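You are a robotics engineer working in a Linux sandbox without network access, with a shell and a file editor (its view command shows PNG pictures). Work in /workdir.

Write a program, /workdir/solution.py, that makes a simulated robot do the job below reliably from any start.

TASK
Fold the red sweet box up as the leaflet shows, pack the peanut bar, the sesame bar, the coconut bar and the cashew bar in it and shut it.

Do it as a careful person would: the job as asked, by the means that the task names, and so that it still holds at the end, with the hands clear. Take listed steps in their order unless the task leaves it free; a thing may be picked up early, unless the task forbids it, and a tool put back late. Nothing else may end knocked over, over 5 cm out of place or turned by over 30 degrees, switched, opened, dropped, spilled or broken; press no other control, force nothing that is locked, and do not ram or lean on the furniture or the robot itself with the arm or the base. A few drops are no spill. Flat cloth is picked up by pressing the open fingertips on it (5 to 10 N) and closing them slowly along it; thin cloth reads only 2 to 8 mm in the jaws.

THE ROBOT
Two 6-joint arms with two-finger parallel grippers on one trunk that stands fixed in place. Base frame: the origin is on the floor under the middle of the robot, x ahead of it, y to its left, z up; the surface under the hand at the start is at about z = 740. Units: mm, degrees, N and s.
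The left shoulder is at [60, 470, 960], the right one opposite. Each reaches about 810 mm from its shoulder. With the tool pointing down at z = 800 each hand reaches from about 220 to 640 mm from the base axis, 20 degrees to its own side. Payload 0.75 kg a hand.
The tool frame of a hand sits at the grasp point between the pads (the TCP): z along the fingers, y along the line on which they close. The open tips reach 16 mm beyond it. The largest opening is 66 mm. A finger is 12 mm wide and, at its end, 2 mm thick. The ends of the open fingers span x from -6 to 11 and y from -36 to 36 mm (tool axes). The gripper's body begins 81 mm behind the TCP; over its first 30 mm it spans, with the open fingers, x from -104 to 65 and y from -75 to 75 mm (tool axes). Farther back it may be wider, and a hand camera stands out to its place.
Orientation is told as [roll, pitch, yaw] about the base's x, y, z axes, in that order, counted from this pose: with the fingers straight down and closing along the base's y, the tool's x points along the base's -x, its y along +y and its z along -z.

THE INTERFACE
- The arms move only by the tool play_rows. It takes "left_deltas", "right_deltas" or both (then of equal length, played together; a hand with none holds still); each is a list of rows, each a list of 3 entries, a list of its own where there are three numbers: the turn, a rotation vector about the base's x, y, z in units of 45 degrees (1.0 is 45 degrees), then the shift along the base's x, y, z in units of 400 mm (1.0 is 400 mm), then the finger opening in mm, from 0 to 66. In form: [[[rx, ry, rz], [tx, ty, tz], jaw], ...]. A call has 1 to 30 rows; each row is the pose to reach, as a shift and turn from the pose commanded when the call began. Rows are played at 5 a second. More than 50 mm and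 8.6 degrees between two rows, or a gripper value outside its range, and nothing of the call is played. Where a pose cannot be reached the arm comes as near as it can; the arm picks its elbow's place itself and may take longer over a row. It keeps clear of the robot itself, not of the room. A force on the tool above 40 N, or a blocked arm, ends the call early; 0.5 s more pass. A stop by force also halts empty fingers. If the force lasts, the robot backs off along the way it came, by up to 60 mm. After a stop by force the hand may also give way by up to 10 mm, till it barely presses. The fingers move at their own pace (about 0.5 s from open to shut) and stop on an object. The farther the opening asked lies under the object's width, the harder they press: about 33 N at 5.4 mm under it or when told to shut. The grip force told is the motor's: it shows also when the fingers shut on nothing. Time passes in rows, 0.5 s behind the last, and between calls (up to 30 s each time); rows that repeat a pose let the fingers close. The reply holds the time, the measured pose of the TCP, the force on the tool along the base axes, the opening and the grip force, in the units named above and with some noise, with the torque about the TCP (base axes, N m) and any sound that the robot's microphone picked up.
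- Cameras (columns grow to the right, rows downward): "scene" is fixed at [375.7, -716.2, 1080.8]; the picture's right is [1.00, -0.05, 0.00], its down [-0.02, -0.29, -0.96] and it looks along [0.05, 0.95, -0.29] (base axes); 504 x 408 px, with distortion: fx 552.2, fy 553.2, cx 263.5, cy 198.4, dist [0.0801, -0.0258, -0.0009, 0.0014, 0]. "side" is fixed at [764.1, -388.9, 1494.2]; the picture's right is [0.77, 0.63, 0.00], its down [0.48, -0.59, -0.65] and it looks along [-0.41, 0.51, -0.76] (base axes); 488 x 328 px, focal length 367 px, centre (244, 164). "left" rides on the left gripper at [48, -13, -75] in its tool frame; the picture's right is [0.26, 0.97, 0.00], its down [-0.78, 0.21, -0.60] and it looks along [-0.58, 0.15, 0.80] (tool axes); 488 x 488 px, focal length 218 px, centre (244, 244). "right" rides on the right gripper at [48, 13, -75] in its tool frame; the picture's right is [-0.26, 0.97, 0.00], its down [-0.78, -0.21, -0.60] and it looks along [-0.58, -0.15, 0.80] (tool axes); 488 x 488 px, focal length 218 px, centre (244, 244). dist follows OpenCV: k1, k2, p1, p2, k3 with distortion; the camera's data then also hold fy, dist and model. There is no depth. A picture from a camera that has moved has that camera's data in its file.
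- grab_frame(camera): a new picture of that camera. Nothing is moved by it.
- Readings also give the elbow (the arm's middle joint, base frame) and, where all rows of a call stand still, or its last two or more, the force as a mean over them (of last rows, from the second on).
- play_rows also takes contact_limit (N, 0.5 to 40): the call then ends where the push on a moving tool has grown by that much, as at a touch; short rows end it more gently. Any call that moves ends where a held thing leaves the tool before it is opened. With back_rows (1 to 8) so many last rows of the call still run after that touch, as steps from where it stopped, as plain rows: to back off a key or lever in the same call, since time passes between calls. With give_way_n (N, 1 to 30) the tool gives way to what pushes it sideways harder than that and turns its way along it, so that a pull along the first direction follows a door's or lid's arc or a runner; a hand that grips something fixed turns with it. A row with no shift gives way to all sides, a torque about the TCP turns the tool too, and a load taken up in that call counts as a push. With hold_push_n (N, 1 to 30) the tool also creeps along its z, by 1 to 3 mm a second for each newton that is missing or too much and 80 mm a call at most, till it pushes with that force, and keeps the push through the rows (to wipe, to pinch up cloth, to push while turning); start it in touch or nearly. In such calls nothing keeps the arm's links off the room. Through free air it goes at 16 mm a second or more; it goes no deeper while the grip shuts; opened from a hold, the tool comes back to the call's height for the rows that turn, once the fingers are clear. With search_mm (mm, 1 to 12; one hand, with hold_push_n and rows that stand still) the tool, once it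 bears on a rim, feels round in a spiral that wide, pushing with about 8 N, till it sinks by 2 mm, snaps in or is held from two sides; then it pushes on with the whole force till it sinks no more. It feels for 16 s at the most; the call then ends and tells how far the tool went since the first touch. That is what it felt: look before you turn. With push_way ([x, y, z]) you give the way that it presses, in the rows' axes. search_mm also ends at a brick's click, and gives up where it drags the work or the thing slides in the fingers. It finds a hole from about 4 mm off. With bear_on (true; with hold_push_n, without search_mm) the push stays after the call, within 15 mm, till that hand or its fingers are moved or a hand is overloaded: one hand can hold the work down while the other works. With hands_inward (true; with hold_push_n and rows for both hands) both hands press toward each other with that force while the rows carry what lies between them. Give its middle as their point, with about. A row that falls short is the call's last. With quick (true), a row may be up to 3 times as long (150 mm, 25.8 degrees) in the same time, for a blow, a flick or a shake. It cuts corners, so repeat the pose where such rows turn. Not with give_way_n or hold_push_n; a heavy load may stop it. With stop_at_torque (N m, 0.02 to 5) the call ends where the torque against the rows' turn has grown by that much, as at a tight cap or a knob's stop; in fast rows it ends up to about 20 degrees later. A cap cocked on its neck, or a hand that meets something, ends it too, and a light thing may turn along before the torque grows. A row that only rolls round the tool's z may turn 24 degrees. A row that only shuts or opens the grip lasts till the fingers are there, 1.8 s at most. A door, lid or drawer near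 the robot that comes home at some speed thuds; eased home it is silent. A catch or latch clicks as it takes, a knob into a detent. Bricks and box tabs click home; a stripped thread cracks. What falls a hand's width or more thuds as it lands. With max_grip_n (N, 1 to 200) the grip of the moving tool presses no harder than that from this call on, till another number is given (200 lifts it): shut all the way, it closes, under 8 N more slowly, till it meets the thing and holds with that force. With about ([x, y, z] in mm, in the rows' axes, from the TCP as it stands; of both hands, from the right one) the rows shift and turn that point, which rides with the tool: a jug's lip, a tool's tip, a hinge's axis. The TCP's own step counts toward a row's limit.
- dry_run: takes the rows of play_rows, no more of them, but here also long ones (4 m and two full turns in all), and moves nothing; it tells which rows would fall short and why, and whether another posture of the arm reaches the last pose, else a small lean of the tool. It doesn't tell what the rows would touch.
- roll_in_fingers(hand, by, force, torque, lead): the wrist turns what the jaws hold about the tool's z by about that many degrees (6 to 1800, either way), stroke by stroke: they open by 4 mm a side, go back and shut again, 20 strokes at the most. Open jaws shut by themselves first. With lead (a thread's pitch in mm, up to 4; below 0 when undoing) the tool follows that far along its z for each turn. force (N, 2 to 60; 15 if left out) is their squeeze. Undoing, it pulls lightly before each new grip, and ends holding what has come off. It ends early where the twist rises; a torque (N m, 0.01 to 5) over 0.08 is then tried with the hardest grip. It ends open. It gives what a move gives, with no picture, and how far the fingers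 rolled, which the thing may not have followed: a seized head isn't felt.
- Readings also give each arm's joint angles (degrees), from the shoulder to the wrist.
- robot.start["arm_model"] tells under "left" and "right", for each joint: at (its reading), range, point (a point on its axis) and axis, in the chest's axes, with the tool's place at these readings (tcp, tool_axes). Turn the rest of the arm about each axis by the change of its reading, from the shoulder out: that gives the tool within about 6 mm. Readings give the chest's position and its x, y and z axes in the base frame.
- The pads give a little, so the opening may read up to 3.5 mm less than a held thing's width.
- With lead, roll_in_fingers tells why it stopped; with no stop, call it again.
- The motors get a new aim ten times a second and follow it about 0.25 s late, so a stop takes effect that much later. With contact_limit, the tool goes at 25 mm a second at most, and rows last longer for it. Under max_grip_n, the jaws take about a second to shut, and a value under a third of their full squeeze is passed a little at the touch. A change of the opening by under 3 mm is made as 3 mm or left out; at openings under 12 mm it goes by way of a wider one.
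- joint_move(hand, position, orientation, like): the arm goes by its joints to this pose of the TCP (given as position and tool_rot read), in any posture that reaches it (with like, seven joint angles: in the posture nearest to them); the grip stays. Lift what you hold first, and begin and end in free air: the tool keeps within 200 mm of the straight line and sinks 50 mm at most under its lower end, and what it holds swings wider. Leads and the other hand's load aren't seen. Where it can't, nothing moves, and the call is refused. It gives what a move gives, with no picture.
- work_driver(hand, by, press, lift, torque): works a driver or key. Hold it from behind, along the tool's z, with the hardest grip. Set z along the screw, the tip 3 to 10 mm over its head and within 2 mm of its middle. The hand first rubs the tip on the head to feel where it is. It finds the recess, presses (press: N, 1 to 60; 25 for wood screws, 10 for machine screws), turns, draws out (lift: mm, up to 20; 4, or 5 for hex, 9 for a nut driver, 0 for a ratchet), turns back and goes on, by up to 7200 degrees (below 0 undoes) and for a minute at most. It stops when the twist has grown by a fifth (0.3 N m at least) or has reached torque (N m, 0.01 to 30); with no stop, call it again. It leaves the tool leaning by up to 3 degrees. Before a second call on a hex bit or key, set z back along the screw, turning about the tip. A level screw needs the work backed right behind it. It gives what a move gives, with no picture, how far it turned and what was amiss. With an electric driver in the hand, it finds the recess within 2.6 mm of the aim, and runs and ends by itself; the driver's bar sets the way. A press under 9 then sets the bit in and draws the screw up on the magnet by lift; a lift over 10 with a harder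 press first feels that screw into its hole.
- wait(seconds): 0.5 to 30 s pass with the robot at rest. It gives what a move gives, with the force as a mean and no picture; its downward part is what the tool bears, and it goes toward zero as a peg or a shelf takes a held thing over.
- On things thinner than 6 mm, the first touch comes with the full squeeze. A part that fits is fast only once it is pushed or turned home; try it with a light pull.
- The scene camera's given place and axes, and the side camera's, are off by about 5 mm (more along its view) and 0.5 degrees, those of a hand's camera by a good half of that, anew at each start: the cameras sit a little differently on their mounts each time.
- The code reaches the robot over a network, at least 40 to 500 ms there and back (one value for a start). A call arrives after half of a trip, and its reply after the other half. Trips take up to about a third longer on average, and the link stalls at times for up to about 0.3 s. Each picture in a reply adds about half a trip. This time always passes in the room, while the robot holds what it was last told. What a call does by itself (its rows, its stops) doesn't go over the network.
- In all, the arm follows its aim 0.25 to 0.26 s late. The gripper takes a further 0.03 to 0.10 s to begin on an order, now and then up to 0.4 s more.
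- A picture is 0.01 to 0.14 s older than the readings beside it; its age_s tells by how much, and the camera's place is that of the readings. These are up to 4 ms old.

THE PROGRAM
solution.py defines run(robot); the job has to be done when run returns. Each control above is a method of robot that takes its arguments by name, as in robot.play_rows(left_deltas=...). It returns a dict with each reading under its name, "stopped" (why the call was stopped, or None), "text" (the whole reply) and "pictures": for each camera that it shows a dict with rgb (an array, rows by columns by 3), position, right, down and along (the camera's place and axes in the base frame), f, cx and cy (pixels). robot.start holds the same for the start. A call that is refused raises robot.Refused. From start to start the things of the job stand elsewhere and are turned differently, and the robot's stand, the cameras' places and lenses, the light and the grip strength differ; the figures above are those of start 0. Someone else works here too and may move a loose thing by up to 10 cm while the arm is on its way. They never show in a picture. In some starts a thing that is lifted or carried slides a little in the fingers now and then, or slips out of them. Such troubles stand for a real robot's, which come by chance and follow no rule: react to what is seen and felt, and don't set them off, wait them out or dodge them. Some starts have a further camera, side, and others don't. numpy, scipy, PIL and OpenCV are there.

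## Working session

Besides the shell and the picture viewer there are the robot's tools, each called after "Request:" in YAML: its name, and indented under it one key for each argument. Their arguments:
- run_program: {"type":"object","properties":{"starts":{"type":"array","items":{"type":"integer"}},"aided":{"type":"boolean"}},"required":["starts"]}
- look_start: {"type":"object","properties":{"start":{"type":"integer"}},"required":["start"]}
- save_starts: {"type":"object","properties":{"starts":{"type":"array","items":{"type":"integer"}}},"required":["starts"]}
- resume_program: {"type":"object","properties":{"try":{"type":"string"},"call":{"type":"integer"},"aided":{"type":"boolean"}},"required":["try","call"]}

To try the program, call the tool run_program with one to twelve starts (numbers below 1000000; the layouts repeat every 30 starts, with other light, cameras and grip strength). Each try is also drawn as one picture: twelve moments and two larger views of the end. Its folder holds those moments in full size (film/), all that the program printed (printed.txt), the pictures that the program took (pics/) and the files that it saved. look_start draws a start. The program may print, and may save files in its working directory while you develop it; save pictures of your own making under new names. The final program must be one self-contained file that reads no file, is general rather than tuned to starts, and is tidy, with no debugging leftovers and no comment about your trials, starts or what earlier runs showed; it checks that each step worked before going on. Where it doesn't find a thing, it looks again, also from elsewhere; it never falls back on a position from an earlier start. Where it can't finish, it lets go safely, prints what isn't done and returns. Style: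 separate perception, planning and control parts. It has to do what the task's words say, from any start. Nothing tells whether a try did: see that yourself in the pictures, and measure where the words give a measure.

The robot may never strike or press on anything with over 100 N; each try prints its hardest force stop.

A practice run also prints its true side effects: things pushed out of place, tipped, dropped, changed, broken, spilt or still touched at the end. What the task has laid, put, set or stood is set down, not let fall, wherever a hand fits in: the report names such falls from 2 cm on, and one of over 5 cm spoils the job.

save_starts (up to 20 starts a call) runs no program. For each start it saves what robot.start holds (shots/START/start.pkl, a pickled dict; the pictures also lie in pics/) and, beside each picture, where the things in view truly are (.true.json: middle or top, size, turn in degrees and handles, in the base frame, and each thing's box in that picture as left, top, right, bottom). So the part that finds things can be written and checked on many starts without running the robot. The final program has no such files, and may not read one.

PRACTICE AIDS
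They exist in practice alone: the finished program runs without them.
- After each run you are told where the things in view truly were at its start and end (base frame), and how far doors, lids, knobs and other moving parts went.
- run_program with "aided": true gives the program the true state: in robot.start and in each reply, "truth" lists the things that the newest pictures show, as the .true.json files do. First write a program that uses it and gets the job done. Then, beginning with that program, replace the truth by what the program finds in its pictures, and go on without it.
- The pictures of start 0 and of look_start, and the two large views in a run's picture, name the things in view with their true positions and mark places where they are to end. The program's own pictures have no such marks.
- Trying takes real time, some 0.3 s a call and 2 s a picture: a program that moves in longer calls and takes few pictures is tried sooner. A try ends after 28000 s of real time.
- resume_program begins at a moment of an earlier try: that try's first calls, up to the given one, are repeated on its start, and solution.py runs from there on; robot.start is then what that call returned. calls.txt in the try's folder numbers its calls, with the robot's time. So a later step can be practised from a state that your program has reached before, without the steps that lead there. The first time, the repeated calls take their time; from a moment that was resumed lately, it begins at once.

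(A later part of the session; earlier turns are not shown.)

View /workdir/tmp/a.png

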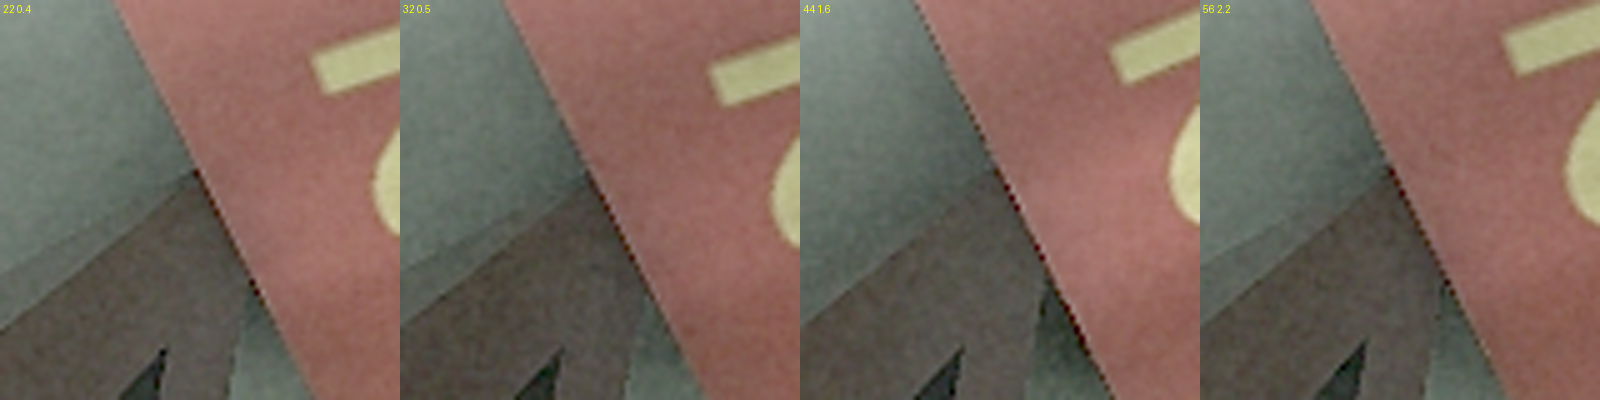

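```bash
cd /workdir && ls -la . src dev runs && wc -l src/* dev/* && cat build.sh
```

```text
.:
total 140
drwxr-xr-x 10 agent agent  4096 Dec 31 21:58 .
drwxr-xr-x 22 root  root   4096 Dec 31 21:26 ..
drwxr-xr-x  2 agent agent  4096 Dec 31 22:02 __pycache__
-rwxr-xr-x  1 agent agent   472 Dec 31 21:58 build.sh
drwxr-xr-x  2 agent agent  4096 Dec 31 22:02 dev
-rw-r--r--  1 agent agent   844 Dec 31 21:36 mont.py
drwxr-xr-x  2 agent agent  4096 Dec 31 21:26 pics
drwxr-xr-x 10 agent agent  4096 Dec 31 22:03 runs
drwxr-xr-x 42 agent agent  4096 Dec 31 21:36 shots
-rw-r--r--  1 agent agent 92284 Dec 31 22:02 solution.py
drwxr-xr-x  2 agent agent  4096 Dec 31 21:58 src
drwxr-xr-x  3 agent agent  4096 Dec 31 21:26 start0
drwxr-xr-x  2 agent agent  4096 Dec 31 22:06 tmp

dev:
total 88
drwxr-xr-x  2 agent agent 4096 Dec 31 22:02 .
drwxr-xr-x 10 agent agent 4096 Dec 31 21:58 ..
-rw-r--r--  1 agent agent 1144 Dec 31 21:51 an1.py
-rw-r--r--  1 agent agent 1973 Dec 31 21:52 an2.py
-rw-r--r--  1 agent agent 1220 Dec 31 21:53 an3.py
-rw-r--r--  1 agent agent 2723 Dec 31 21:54 an4.py
-rw-r--r--  1 agent agent  934 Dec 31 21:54 an5.py
-rw-r--r--  1 agent agent 1176 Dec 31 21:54 an6.py
-rw-r--r--  1 agent agent  716 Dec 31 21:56 an7.py
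-rw-r--r--  1 agent agent 3709 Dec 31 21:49 base.py
-rw-r--r--  1 agent agent 3890 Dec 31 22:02 dbg.py
-rw-r--r--  1 agent agent  552 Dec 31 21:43 e1.py
-rw-r--r--  1 agent agent 1160 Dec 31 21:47 e2.py
-rw-r--r--  1 agent agent 1250 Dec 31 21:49 e3.py
-rw-r--r--  1 agent agent 1314 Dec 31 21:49 kin.py
-rw-r--r--  1 agent agent 7260 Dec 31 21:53 model.py
-rw-r--r--  1 agent agent 2227 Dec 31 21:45 ortho.py
-rw-r--r--  1 agent agent 1561 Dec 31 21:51 plot.py
-rw-r--r--  1 agent agent 1836 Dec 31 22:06 util.py
-rw-r--r--  1 agent agent 1382 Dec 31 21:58 x1.py
-rw-r--r--  1 agent agent 1590 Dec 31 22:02 x2.py

runs:
total 40
drwxr-xr-x 10 agent agent 4096 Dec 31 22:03 .
drwxr-xr-x 10 agent agent 4096 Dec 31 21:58 ..
drwxr-xr-x  4 agent agent 4096 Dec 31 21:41 003_start2
drwxr-xr-x  4 agent agent 4096 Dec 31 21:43 004_start2
drwxr-xr-x  4 agent agent 4096 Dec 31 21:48 005_start2
drwxr-xr-x  4 agent agent 4096 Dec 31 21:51 006_start2
drwxr-xr-x  4 agent agent 4096 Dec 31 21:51 006_start27
drwxr-xr-x  4 agent agent 4096 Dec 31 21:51 006_start3
drwxr-xr-x  4 agent agent 4096 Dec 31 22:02 007_start2
drwxr-xr-x  4 agent agent 4096 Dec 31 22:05 008_start2

src:
total 44
drwxr-xr-x  2 agent agent  4096 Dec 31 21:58 .
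drwxr-xr-x 10 agent agent  4096 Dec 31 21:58 ..
-rw-r--r--  1 agent agent  1512 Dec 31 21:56 00_head.py
-rw-r--r--  1 agent agent  7454 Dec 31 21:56 10_models.py
-rw-r--r--  1 agent agent 14518 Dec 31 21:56 20_perception.py
-rw-r--r--  1 agent agent  7997 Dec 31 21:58 30_control.py
   66 src/00_head.py
  175 src/10_models.py
  278 src/20_perception.py
  179 src/30_control.py
   19 dev/an1.py
   29 dev/an2.py
   16 dev/an3.py
   34 dev/an4.py
   17 dev/an5.py
   15 dev/an6.py
   10 dev/an7.py
   64 dev/base.py
   52 dev/dbg.py
   11 dev/e1.py
   20 dev/e2.py
   21 dev/e3.py
   23 dev/kin.py
  119 dev/model.py
   40 dev/ortho.py
   22 dev/plot.py
   34 dev/util.py
   22 dev/x1.py
   24 dev/x2.py
 1290 total
#!/bin/bash
# build.sh experiment.py [checkpoint]
cd /workdir
{ cat src/[0-8]*.py dev/dbg.py; if [ -n "$2" ]; then python3 -c "import base64;print('import base64\nCK=base64.b64decode(%r)'%base64.b64encode(open('$2','rb').read()))"; else echo "CK=None"; fi; cat $1; cat <<'F'
def run(robot):
    rig=restore(robot,CK) if CK else Rig(Spy(robot))
    try: experiment(rig)
    except Exception: log(traceback.format_exc())
F
} > solution.py; python3 -m py_compile solution.py
```

```bash
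cd /workdir && cat src/00_head.py src/10_models.py
```

```text
"""Fold the red sweet box as the leaflet shows, pack the four bars in it and shut it.

Parts: models (box, hand, arm), perception, control, planning, the job.
Units: mm, degrees, N.  Box axes: u towards the lid, v to the left, w up.
"""
import cv2
import numpy as np
from scipy.ndimage import map_coordinates
from scipy.spatial.transform import Rotation

HANDS = ("left", "right")
SIGN = {"left": 1, "right": -1}
OTHER = {"left": "right", "right": "left"}
TABLE = 740.0
UP = np.array([0.0, 0.0, 1.0])
DOWNWARD = np.diag([-1.0, 1.0, -1.0])
DEG = np.pi / 180


class Trouble(Exception):
    """A step did not work and cannot be mended."""


def vec(*values):
    return np.array(values, float)


def unit(v):
    return np.asarray(v, float) / np.linalg.norm(v)


def turn(rotvec):
    """Rotation matrix of a rotation vector given in degrees."""
    return cv2.Rodrigues(np.asarray(rotvec, float) * DEG)[0]


def turn_of(R):
    """Rotation vector, in degrees, of a rotation matrix."""
    return Rotation.from_matrix(R).as_rotvec(degrees=True)


def attitude(roll, pitch, yaw):
    return turn((0, 0, yaw)) @ turn((0, pitch, 0)) @ turn((roll, 0, 0)) @ DOWNWARD


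def squared_up(M):
    u, _, v = np.linalg.svd(np.asarray(M, float))
    return u @ v


def skew(v):
    return np.array([[0, -v[2], v[1]], [v[2], 0, -v[0]], [-v[1], v[0], 0]])


def wrap(angle, period=360.0):
    return (angle + period / 2) % period - period / 2


def cosd(a):
    return np.cos(a * DEG)


def sind(a):
    return np.sin(a * DEG)


# ======================================================================== models

CARD = 3.0


def blank_panels():
    """name -> (parent, point on the crease, crease axis, outline), all as the blank lies flat."""
    def strip(u0, u1, v0, v1=None):
        return [(u0, -v0), (u1, -(v1 or v0)), (u1, v1 or v0), (u0, v0)]

    panels = {
        "base": (None, (0, 0), (1, 0), strip(-62.6, 62.6, 101.5)),
        "front": ("base", (-62.6, 0), (0, 1), strip(-103.7, -62.6, 101.5)),
        "top": ("front", (-103.7, 0), (0, 1), strip(-110.4, -103.7, 98.8)),
        "inner": ("top", (-110.4, 0), (0, 1), strip(-148.5, -110.4, 96, 98.8)),
        "back": ("base", (62.6, 0), (0, -1), strip(62.6, 103.4, 101.5)),
        "lid": ("back", (103.4, 0), (0, -1), strip(103.4, 218.9, 97.1)),
        "flap": ("lid", (218.9, 0), (0, -1), strip(218.9, 251.2, 93, 81)),
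    }
    for hand, s in SIGN.items():
        def mirrored(*points):
            return [(u, s * v) for u, v in points][::s]

        panels[hand + " side"] = ("base", (0, s * 101.5), (s, 0), mirrored(
            (-59.2, 101.5), (59.2, 101.5), (59.2, 142.7), (-59.2, 142.7)))
        panels[hand + " front ear"] = (hand + " side", (-59.2, 0), (0, 1), mirrored(
            (-112.4, 104), (-59.2, 104), (-59.2, 141.2), (-92, 141.2), (-112.4, 131)))
        panels[hand + " back ear"] = (hand + " side", (59.2, 0), (0, -1), mirrored(
            (59.2, 104), (107.6, 104), (107.6, 131), (88, 141.2), (59.2, 141.2)))
        panels[hand + " wing"] = ("lid", (0, s * 97.1), (s, 0), mirrored(
            (109.5, 97.1), (211, 97.1), (199, 130.2), (147, 130.2), (132, 123.5), (119, 112.5)))
    return panels


PANELS = blank_panels()
INDEX = {name: i for i, name in enumerate(PANELS)}
OUTLINES = [np.array(panel[3], float) for panel in PANELS.values()]


def carried_by():
    """[i, j] tells whether folding crease j moves panel i."""
    table = np.zeros((len(PANELS), len(PANELS)), bool)
    for name, i in INDEX.items():
        while name != "base":
            table[i, INDEX[name]] = True
            name = PANELS[name][0]
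    return table


def rim_samples(step=4.0):
    """Rows of (panel, u, v, du, dv) along all outlines."""
    rows = []
    for i, outline in enumerate(OUTLINES):
        for a, b in zip(outline, np.roll(outline, -1, 0)):
            n = max(1, int(np.linalg.norm(b - a) / step))
            rows += [(i, *(a + (b - a) * (k + 0.5) / n), *unit(b - a)) for k in range(n)]
    return np.array(rows)


def half_spaces(outline):
    edge = np.roll(outline, -1, 0) - outline
    sides = np.c_[edge[:, 1], -edge[:, 0], np.zeros(len(edge))] / np.linalg.norm(edge, axis=1)[:, None]
    return np.vstack([sides, UP, -UP]), np.r_[(sides[:, :2] * outline).sum(1), CARD, 0]


CARRIED_BY = carried_by()
RIM = rim_samples()
SOLIDS = [half_spaces(outline) for outline in OUTLINES]


class Box:
    """The box in one state: x, y, z, two tilts and yaw of its base, then the crease angles."""

    def __init__(self, state):
        self.state = np.array(state, float)
        self.p = self.state[:3]
        self.yaw = self.state[5]
        self.R = turn((*self.state[3:5], 0)) @ turn((0, 0, self.yaw))
        axes, origins, pivots, hinges = [], [], [], []
        for i, (parent, crease, axis, _) in enumerate(PANELS.values()):
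            R, t = (axes[INDEX[parent]], origins[INDEX[parent]]) if parent else (self.R, self.p)
            crease, axis = vec(*crease, CARD / 2), vec(*axis, 0)
            fold = turn(axis * (self.state[5 + i] if parent else 0))
            pivots.append(R @ crease + t)
            hinges.append(R @ axis)
            axes.append(R @ fold)
            origins.append(t + R @ (crease - fold @ crease))
        self.axes, self.origins = np.array(axes), np.array(origins)
        self.pivots, self.hinges = np.array(pivots), np.array(hinges)

    def __getitem__(self, name):
        return self.state[5 + INDEX[name]]

    def folded(self, angles):
        state = self.state.copy()
        for name, angle in angles.items():
            state[5 + INDEX[name]] = angle
        return Box(state)

    def at(self, u, v, w=0.0, panel="base"):
        """Where a point given on the flat blank is now; w is 0 on the outer face."""
        return self.axes[INDEX[panel]] @ vec(u, v, w) + self.origins[INDEX[panel]]

    def local(self, points):
        return (points - self.p) @ self.R

    def first_hit(self, eye, rays):
        """For rays eye + t * ray: the panel met first (or -1) and its t."""
        nearest, panel = np.full(len(rays), np.inf), np.full(len(rays), -1)
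        for i, (normals, offsets) in enumerate(SOLIDS):
            slope = rays @ self.axes[i] @ normals.T
            slope[np.abs(slope) < 1e-9] = 1e-9
            t = (offsets - normals @ ((eye - self.origins[i]) @ self.axes[i])) / slope
            enter, leave = np.where(slope < 0, t, -np.inf).max(1), np.where(slope > 0, t, np.inf).min(1)
            hit = (enter < leave) & (enter > 0) & (enter < nearest)
            nearest[hit], panel[hit] = enter[hit], i
        return panel, nearest


TIP_X, TIP_Z = 2.8, 15.6
TIP = vec(TIP_X, 0, TIP_Z)


def camera_mount(hand):
    """Nominal place and axes (right, down, along as columns) of a hand's camera in its tool frame."""
    s = SIGN[hand]
    axes = [[s * 0.2555, 0.9668, 0], [-0.7755, s * 0.205, -0.597], [-0.5773, s * 0.1523, 0.8022]]
    return vec(48.2, -s * 13.1, -74.4), squared_up(np.transpose(axes))


class Chain:
    """Kinematics of one arm by its readings, from the robot's own description."""

    def __init__(self, model, chest, chest_axes):
        used = [0, 1, 3, 4, 5, 6]
        R = squared_up(np.transpose(chest_axes))
        self.at = np.array(model["at"])[used]
        self.limits = np.array(model["range"])[used].T
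        self.points = np.array(model["point"])[used] @ R.T + chest
        self.axes = np.array([unit(R @ model["axis"][j]) for j in used])
        self.tcp = R @ model["tcp"] + chest
        self.tool = R @ squared_up(np.transpose(model["tool_axes"]))

    def frames(self, q):
        R, t, points, axes = np.eye(3), np.zeros(3), [], []
        for angle, point, axis in zip(q - self.at, self.points, self.axes):
            points.append(R @ point + t)
            axes.append(R @ axis)
            step = turn(axis * angle)
            t = t + R @ (point - step @ point)
            R = R @ step
        return R @ self.tcp + t, R @ self.tool, np.array(points), np.array(axes)

    def pose(self, q):
        return self.frames(q)[:2]

    def jacobian(self, q, point=None):
        """mm and degrees of a point riding on the tool, for each degree of each joint."""
        p, _, points, axes = self.frames(q)
        return np.vstack([np.cross(axes, (p if point is None else point) - points).T * DEG, axes.T])

    def solve(self, p, R, q):
        """Joint angles near q for this pose, and by how much they miss it."""
        weight = vec(1, 1, 1, 3, 3, 3)
        for _ in range(40):
            p1, R1, points, axes = self.frames(q)
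            miss = np.r_[p - p1, cv2.Rodrigues(R @ R1.T)[0].ravel() / DEG] * weight
            if np.abs(miss).max() < 0.02:
                break
            J = np.vstack([np.cross(axes, p1 - points).T * DEG, axes.T]) * weight[:, None]
            step = np.linalg.solve(J.T @ J + 0.003 * np.eye(6), J.T @ miss)
            q = np.clip(q + step * min(1, 18 / np.abs(step).max()), *self.limits)
        return q, np.linalg.norm(miss)
```

```bash
cd /workdir && cat src/20_perception.py
```

```text
# ==================================================================== perception

class View:
    """One picture with its camera.  eye and R are moved to their best estimates by World."""

    def __init__(self, name, picture):
        self.name, self.rgb = name, picture["rgb"]
        self.eye = self.told_eye = np.array(picture["position"], float)
        self.R = self.told_R = squared_up(np.transpose([picture[k] for k in ("right", "down", "along")]))
        self.focal = vec(picture["f"], picture.get("fy") or picture["f"])
        self.centre = vec(picture["cx"], picture["cy"]) - 0.5
        self.dist = picture.get("dist")
        self.q = self.gap = None
        self.image = cv2.GaussianBlur(self.rgb.astype(np.float32), (0, 0), 0.7)
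        r, g, b = cv2.split(self.image)
        self.size = vec(r.shape[1], r.shape[0])
        self.light = np.maximum(r, np.maximum(g, b))
        self.redness = r - np.maximum(g, b)
        self.red = ((self.redness > 0.22 * r + 4) & (g - b < 0.5 * self.redness)).astype(np.float32)
        self.dark = 0.27 * np.percentile(self.light, 85)

    def project(self, points):
        X = (points - self.eye) @ self.R
        depth = np.maximum(X[..., 2], 1e-3)
        x, y = X[..., 0] / depth, X[..., 1] / depth
        if self.dist is not None:
            k1, k2, p1, p2, k3 = self.dist
            r2 = np.minimum(x * x + y * y, 1)
            k = 1 + r2 * (k1 + r2 * (k2 + r2 * k3))
            x, y = x * k + 2 * p1 * x * y + p2 * (r2 + 2 * x * x), y * k + p1 * (r2 + 2 * y * y) + 2 * p2 * x * y
        return np.stack([x, y], -1) * self.focal + self.centre

    def rays(self, pixels):
        x = (np.asarray(pixels, float) - self.centre) / self.focal
        if self.dist is not None and x.size:
            x = cv2.undistortPoints(x.reshape(-1, 1, 2), np.eye(3), vec(*self.dist)).reshape(x.shape)
        return np.concatenate([x, np.ones(x.shape[:-1] + (1,))], -1) @ self.R.T

    def shows(self, points, pixels, border=3):
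        ahead = (points - self.eye) @ self.R[:, 2] > 25
        return ahead & (pixels > border).all(-1) & (pixels < self.size - 1 - border).all(-1)

    def slope(self, points, normals):
        """Pixels along each picture normal for a shift of each point by 1 mm along x, y, z."""
        X, n = (points - self.eye) @ self.R, normals * self.focal
        return np.c_[n / X[:, 2:], -(n * X[:, :2]).sum(1) / X[:, 2] ** 2] @ self.R.T


def sample(image, pixels):
    return map_coordinates(image, [pixels[..., 1], pixels[..., 0]], order=1, mode="nearest")


def across(view, points, tangents, inward):
    """Pixels of edge points, their picture normals pointing away from inward, and pixels per mm."""
    pixels = view.project(points)
    along = view.project(points + tangents) - pixels
    scale = np.linalg.norm(along, axis=1) + 1e-9
    normals = np.c_[along[:, 1], -along[:, 0]] / scale[:, None]
    normals *= -np.sign(((view.project(inward) - pixels) * normals).sum(1))[:, None]
    return pixels, normals, scale


def steepest_fall(profiles, allowed, steps, least):
    """Where each profile (at half-pixel steps) falls most, and whether it falls enough."""
    fall, steps = profiles[:, 4:-8] - profiles[:, 8:-4], steps[6:-6]
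    score = np.where(allowed, fall, 0) * (1 - 0.3 * (steps / steps[-1]) ** 2)
    rows, j = np.arange(len(score)), score.argmax(1)
    found = (score[rows, j] > least) & (j > 0) & (j < len(steps) - 1)
    j = np.clip(j, 1, len(steps) - 2)
    a, b, c = fall[rows, j - 1], fall[rows, j], fall[rows, j + 1]
    return steps[j] + 0.25 * np.clip((a - c) / np.minimum(a - 2 * b + c, -1e-6), -2, 2), found


def search_lines(pixels, normals, reach):
    steps = np.arange(-reach - 3, reach + 3.01, 0.5)
    return steps, pixels[:, None] + normals[:, None] * steps[None, :, None]


def box_edges(box, view, reach):
    """Match the outline of the box against the red in the picture.

    Returns the panels, points, picture normals, matched pixels and weights of the matches.
    """
    panel = RIM[:, 0].astype(int)
    axes = box.axes[panel]
    outer = np.einsum("nij,nj->ni", axes[:, :, :2], RIM[:, 1:3]) + box.origins[panel]
    tangent, face = np.einsum("nij,nj->ni", axes[:, :, :2], RIM[:, 3:5]), axes[:, :, 2]
    outward = np.cross(tangent, face)
    inner_seen = (((view.eye - outer) * face).sum(1) > CARD / 2)[:, None]
    near, far = outer + face * CARD * inner_seen, outer + face * CARD * ~inner_seen
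    rim_seen = ((view.eye - outer) * outward).sum(1) > 0
    rim_lit = (rim_seen & (outward[:, 2] > np.where(inner_seen, face, -face)[:, 2] - 0.3))[:, None]
    points = np.where(rim_lit, far, near)
    pixels, normals, scale = across(view, points, tangent, np.where(rim_lit, near, points - outward))
    dark_rim = np.where(rim_seen, np.abs(((view.project(far) - pixels) * normals).sum(1)), 0)[:, None]
    i = np.nonzero(view.shows(points, pixels) & (scale > 0.12))[0]
    sight = points[i] - view.eye
    i = i[box.first_hit(view.eye, sight)[1] > 1 - 1.5 / np.linalg.norm(sight, axis=1)]
    for beyond in (1.0, 3.0):
        i = i[box.first_hit(view.eye, view.rays(pixels[i] + normals[i] * (dark_rim[i] + beyond)))[0] < 0]
    steps, lines = search_lines(pixels[i], normals[i], reach)
    red = sample(view.red, lines)
    behind = sample(view.light, lines[:, 12:] + (normals[i] * dark_rim[i])[:, None])
    allowed = (red[:, :-12] > 0.5) & (red[:, 12:] < 0.5) & (behind > view.dark)
    shift, found = steepest_fall(sample(view.redness, lines), allowed, steps, 6)
    i, shift = i[found], shift[found]
    return panel[i], points[i], normals[i], pixels[i] + normals[i] * shift[:, None], np.minimum(1, scale[i] * 4 / 3)


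def finger_edges(view, p, R, reach):
    """Match the ends of the open fingers against the dark shapes in their own camera's picture."""
    s, points, tangents, inward = SIGN[view.name], [], [], []
    for side, near_x, far_x in ((-s, 13.7, -3.2), (s, 12.9, -5.9)):
        corners = [vec(x, side * view.gap / 2, z) for x, z in ((near_x, 0), (7.9, TIP_Z), (-2.3, TIP_Z), (far_x, 0))]
        for a, b in zip(corners, corners[1:]):
            for t in np.linspace(0.2, 0.8, 7):
                points.append(a + (b - a) * t)
                tangents.append(unit(b - a))
                inward.append(vec(TIP_X, a[1], 5))
    points = np.array(points) @ R.T + p
    pixels, normals, _ = across(view, points, np.array(tangents) @ R.T, np.array(inward) @ R.T + p)
    steps, lines = search_lines(pixels, normals, reach)
    light = sample(view.light, lines)
    allowed = (light[:, :-12] < 1.3 * view.dark) & (light[:, 12:] > 1.7 * light[:, :-12])
    shift, found = steepest_fall(-light, allowed, steps, 12)
    return points[found], normals[found], (pixels + normals * shift[:, None])[found]


def find_blank(views):
    """x, y and yaw of the flat blank, by matching its shape to the red seen on the table."""
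    cell = 5.0
    x, y = np.meshgrid(np.arange(-100, 900, cell), np.arange(-700, 700, cell))
    table = np.stack([x, y, np.full_like(x, TABLE + CARD)], -1)
    votes = np.zeros(x.shape, np.float32)
    for view in views:
        pixels = view.project(table)
        seen = view.shows(table, pixels) & (sample(view.light, pixels) > view.dark)
        votes += seen * (2 * sample(view.red, pixels) - 1) * (0.5 if view.name in HANDS else 1)
    half, best = 60, (-np.inf,)
    for yaw in range(-180, 180, 3):
        shape = np.zeros((2 * half + 1, 2 * half + 1), np.uint8)
        for outline in OUTLINES:
            corners = outline @ turn((0, 0, yaw))[:2, :2].T / cell + half
            cv2.fillConvexPoly(shape, np.int32(corners * 16), 1, shift=4)
        pattern = 2.0 * shape - cv2.dilate(shape, np.ones((7, 7), np.uint8))
        pattern[cv2.erode(shape, np.ones((9, 9), np.uint8)) > 0] = 0.3
        score = cv2.filter2D(votes, -1, pattern.astype(np.float32), borderType=cv2.BORDER_CONSTANT)
        score += 0.5 * pattern[pattern < 0].sum() * len(views)
        k = np.unravel_index(score.argmax(), score.shape)
        best = max(best, (score[k], x[k], y[k], yaw))
    return best[1:]


class World:
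    """One Gaussian estimate of the arms' reading errors, the cameras' mounts and the box."""

    ARM_SPREAD = [1.2, 0.8, 0.8, 2.8, 1.8, 3.0] + [2.5] * 3 + [0.3] * 3 + [3.0] * 3 + [0.3] * 3
    PART = {"left": slice(0, 18), "right": slice(18, 36), "scene": slice(36, 42), "side": slice(42, 48),
            "box": slice(48, 53 + len(PANELS))}

    def __init__(self, chains):
        self.chains = chains
        fixed = [6.0] * 3 + [0.5] * 3
        spread = self.ARM_SPREAD * 2 + fixed * 2 + [20, 20, 0.1, 0.05, 0.05, 5] + [0.3] * (len(PANELS) - 1)
        self.x = np.zeros(len(spread))
        self.x[self.PART["box"].start + 2] = TABLE
        self.cov = np.diag(np.square(spread))

    @property
    def box(self):
        return Box(self.x[self.PART["box"]])

    def slot(self, name):
        pose = {"x": 0, "y": 1, "z": 2, "roll": 3, "pitch": 4, "yaw": 5}
        return self.PART["box"].start + (pose[name] if name in pose else 5 + INDEX[name])

    def expect(self, name, value, spread):
        """Forget what was known of one number of the box and take this guess for it."""
        i = self.slot(name)
        self.cov[i, :] = self.cov[:, i] = 0
        self.cov[i, i] = spread ** 2
        if value is not None:
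            self.x[i] = value

    def spread(self, name):
        return np.sqrt(self.cov[self.slot(name), self.slot(name)])

    def tool(self, hand, q):
        """True pose of the TCP at these joint readings."""
        x, shoulder = self.x[self.PART[hand]], self.chains[hand].points[1]
        p, R = self.chains[hand].pose(q + x[:6])
        stand = turn(x[9:12])
        return stand @ (p - shoulder) + shoulder + x[6:9], stand @ R

    def joints(self, hand, p, R, near):
        """Joint readings at which the TCP truly has this pose, and by how much they miss it."""
        x, shoulder = self.x[self.PART[hand]], self.chains[hand].points[1]
        stand = turn(x[9:12]).T
        q, miss = self.chains[hand].solve(stand @ (p - x[6:9] - shoulder) + shoulder, stand @ R, near + x[:6])
        return q - x[:6], miss

    def place(self, view, jitter=np.zeros(6)):
        """Put the view's camera at its best estimate; returns how that depends on the unknowns."""
        part, D = self.PART[view.name], np.zeros((6, len(self.x)))
        x = self.x[part]
        if view.name in HANDS:
            p, R = self.tool(view.name, view.q)
            offset, axes = camera_mount(view.name)
            view.eye, view.R = p + R @ (offset + x[12:15]), R @ turn(x[15:18]) @ axes
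            chain, zero = self.chains[view.name], np.zeros((3, 3))
            D[:, part] = np.hstack([chain.jacobian(view.q + x[:6], view.eye), np.block(
                [[np.eye(3), -skew(view.eye - chain.points[1]) * DEG, R, zero], [zero, np.eye(3), zero, R]])])
        else:
            view.eye, view.R = view.told_eye + x[:3], turn(x[3:]) @ view.told_R
            D[:, part] = np.eye(6)
        view.eye, view.R = view.eye + jitter[:3], turn(jitter[3:]) @ view.R
        return D

    def absorb(self, views, reaches=(8, 5, 3, 3), fingers=False, jitter=1.0):
        """Refine all unknowns by these views; returns the number of good edge matches."""
        n, prior = len(self.x), np.r_[self.x, np.zeros(6 * len(views))]
        stiffness = np.diag(np.r_[np.zeros(n), np.tile(1 / np.square(jitter * vec(.4, .4, .4, .1, .1, .1)), len(views))])
        stiffness[:n, :n] = np.linalg.inv(self.cov)
        state = prior.copy()
        for reach in reaches:
            noise, matches = max(0.7, reach / 5), [None] * len(views)
            for _ in range(4):
                box, normal, pull, good = self.box, stiffness.copy(), stiffness @ (prior - state), 0
                for k, view in enumerate(views):
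                    own = slice(n + 6 * k, n + 6 * k + 6)
                    D = self.place(view, state[own])
                    if matches[k] is None:
                        matches[k] = self._match(box, view, reach, fingers)
                    J, miss, weight = self._linearise(box, view, D, *matches[k], len(state), own)
                    weight = weight / (1 + (miss / noise) ** 2) / (3 * noise ** 2)
                    normal += J.T @ (J * weight[:, None])
                    pull += J.T @ (weight * miss)
                    good += int((np.abs(miss) < 1).sum())
                state += np.linalg.solve(normal, pull)
                self.x = state[:n].copy()
        self.cov = np.linalg.inv(normal)[:n, :n]
        return good

    def _match(self, box, view, reach, fingers):
        panel, points, normals, pixels, weight = box_edges(box, view, reach)
        flat = np.einsum("ni,nij->nj", points - box.origins[panel], box.axes[panel])
        own = None
        if fingers and view.name in HANDS and view.gap > 60:
            p, R = self._tool_of(view)
            tips, tip_normals, tip_pixels = finger_edges(view, p, R, reach)
            own = (tips - p) @ R, tip_normals, tip_pixels
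        return (panel, flat, normals, pixels, weight), own

    def _tool_of(self, view):
        x, (offset, axes) = self.x[self.PART[view.name]], camera_mount(view.name)
        R = view.R @ (turn(x[15:18]) @ axes).T
        return view.eye - R @ (offset + x[12:15]), R

    def _linearise(self, box, view, D, edges, tips, size, own):
        panel, flat, normals, pixels, weight = edges
        points = np.einsum("nij,nj->ni", box.axes[panel], flat) + box.origins[panel]
        G, J, first = view.slope(points, normals), np.zeros((len(panel), size)), self.PART["box"].start
        J[:, own] = -np.c_[G, np.cross(points - view.eye, G) * DEG]
        J[:, :len(self.x)] = J[:, own] @ D
        J[:, first:first + 6] = np.c_[G, np.cross(points - box.p, G) * DEG]
        swing = (np.cross(box.hinges, points[:, None] - box.pivots) * G[:, None]).sum(2) * DEG
        J[:, first + 6:len(self.x)] = (swing * CARRIED_BY[panel])[:, 1:]
        miss = ((pixels - view.project(points)) * normals).sum(1)
        if tips is not None:
            p, R = self._tool_of(view)
            points, mount = tips[0] @ R.T + p, self.PART[view.name].start + 12
            G, K = view.slope(points, tips[1]), np.zeros((len(points), size))
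            K[:, mount:mount + 6] = -np.c_[G @ R, np.cross(points - view.eye, G) @ R * DEG]
            J, weight = np.vstack([J, K]), np.r_[weight, np.ones(len(K))]
            miss = np.r_[miss, ((tips[2] - view.project(points)) * tips[1]).sum(1)]
        return J, miss, weight
```

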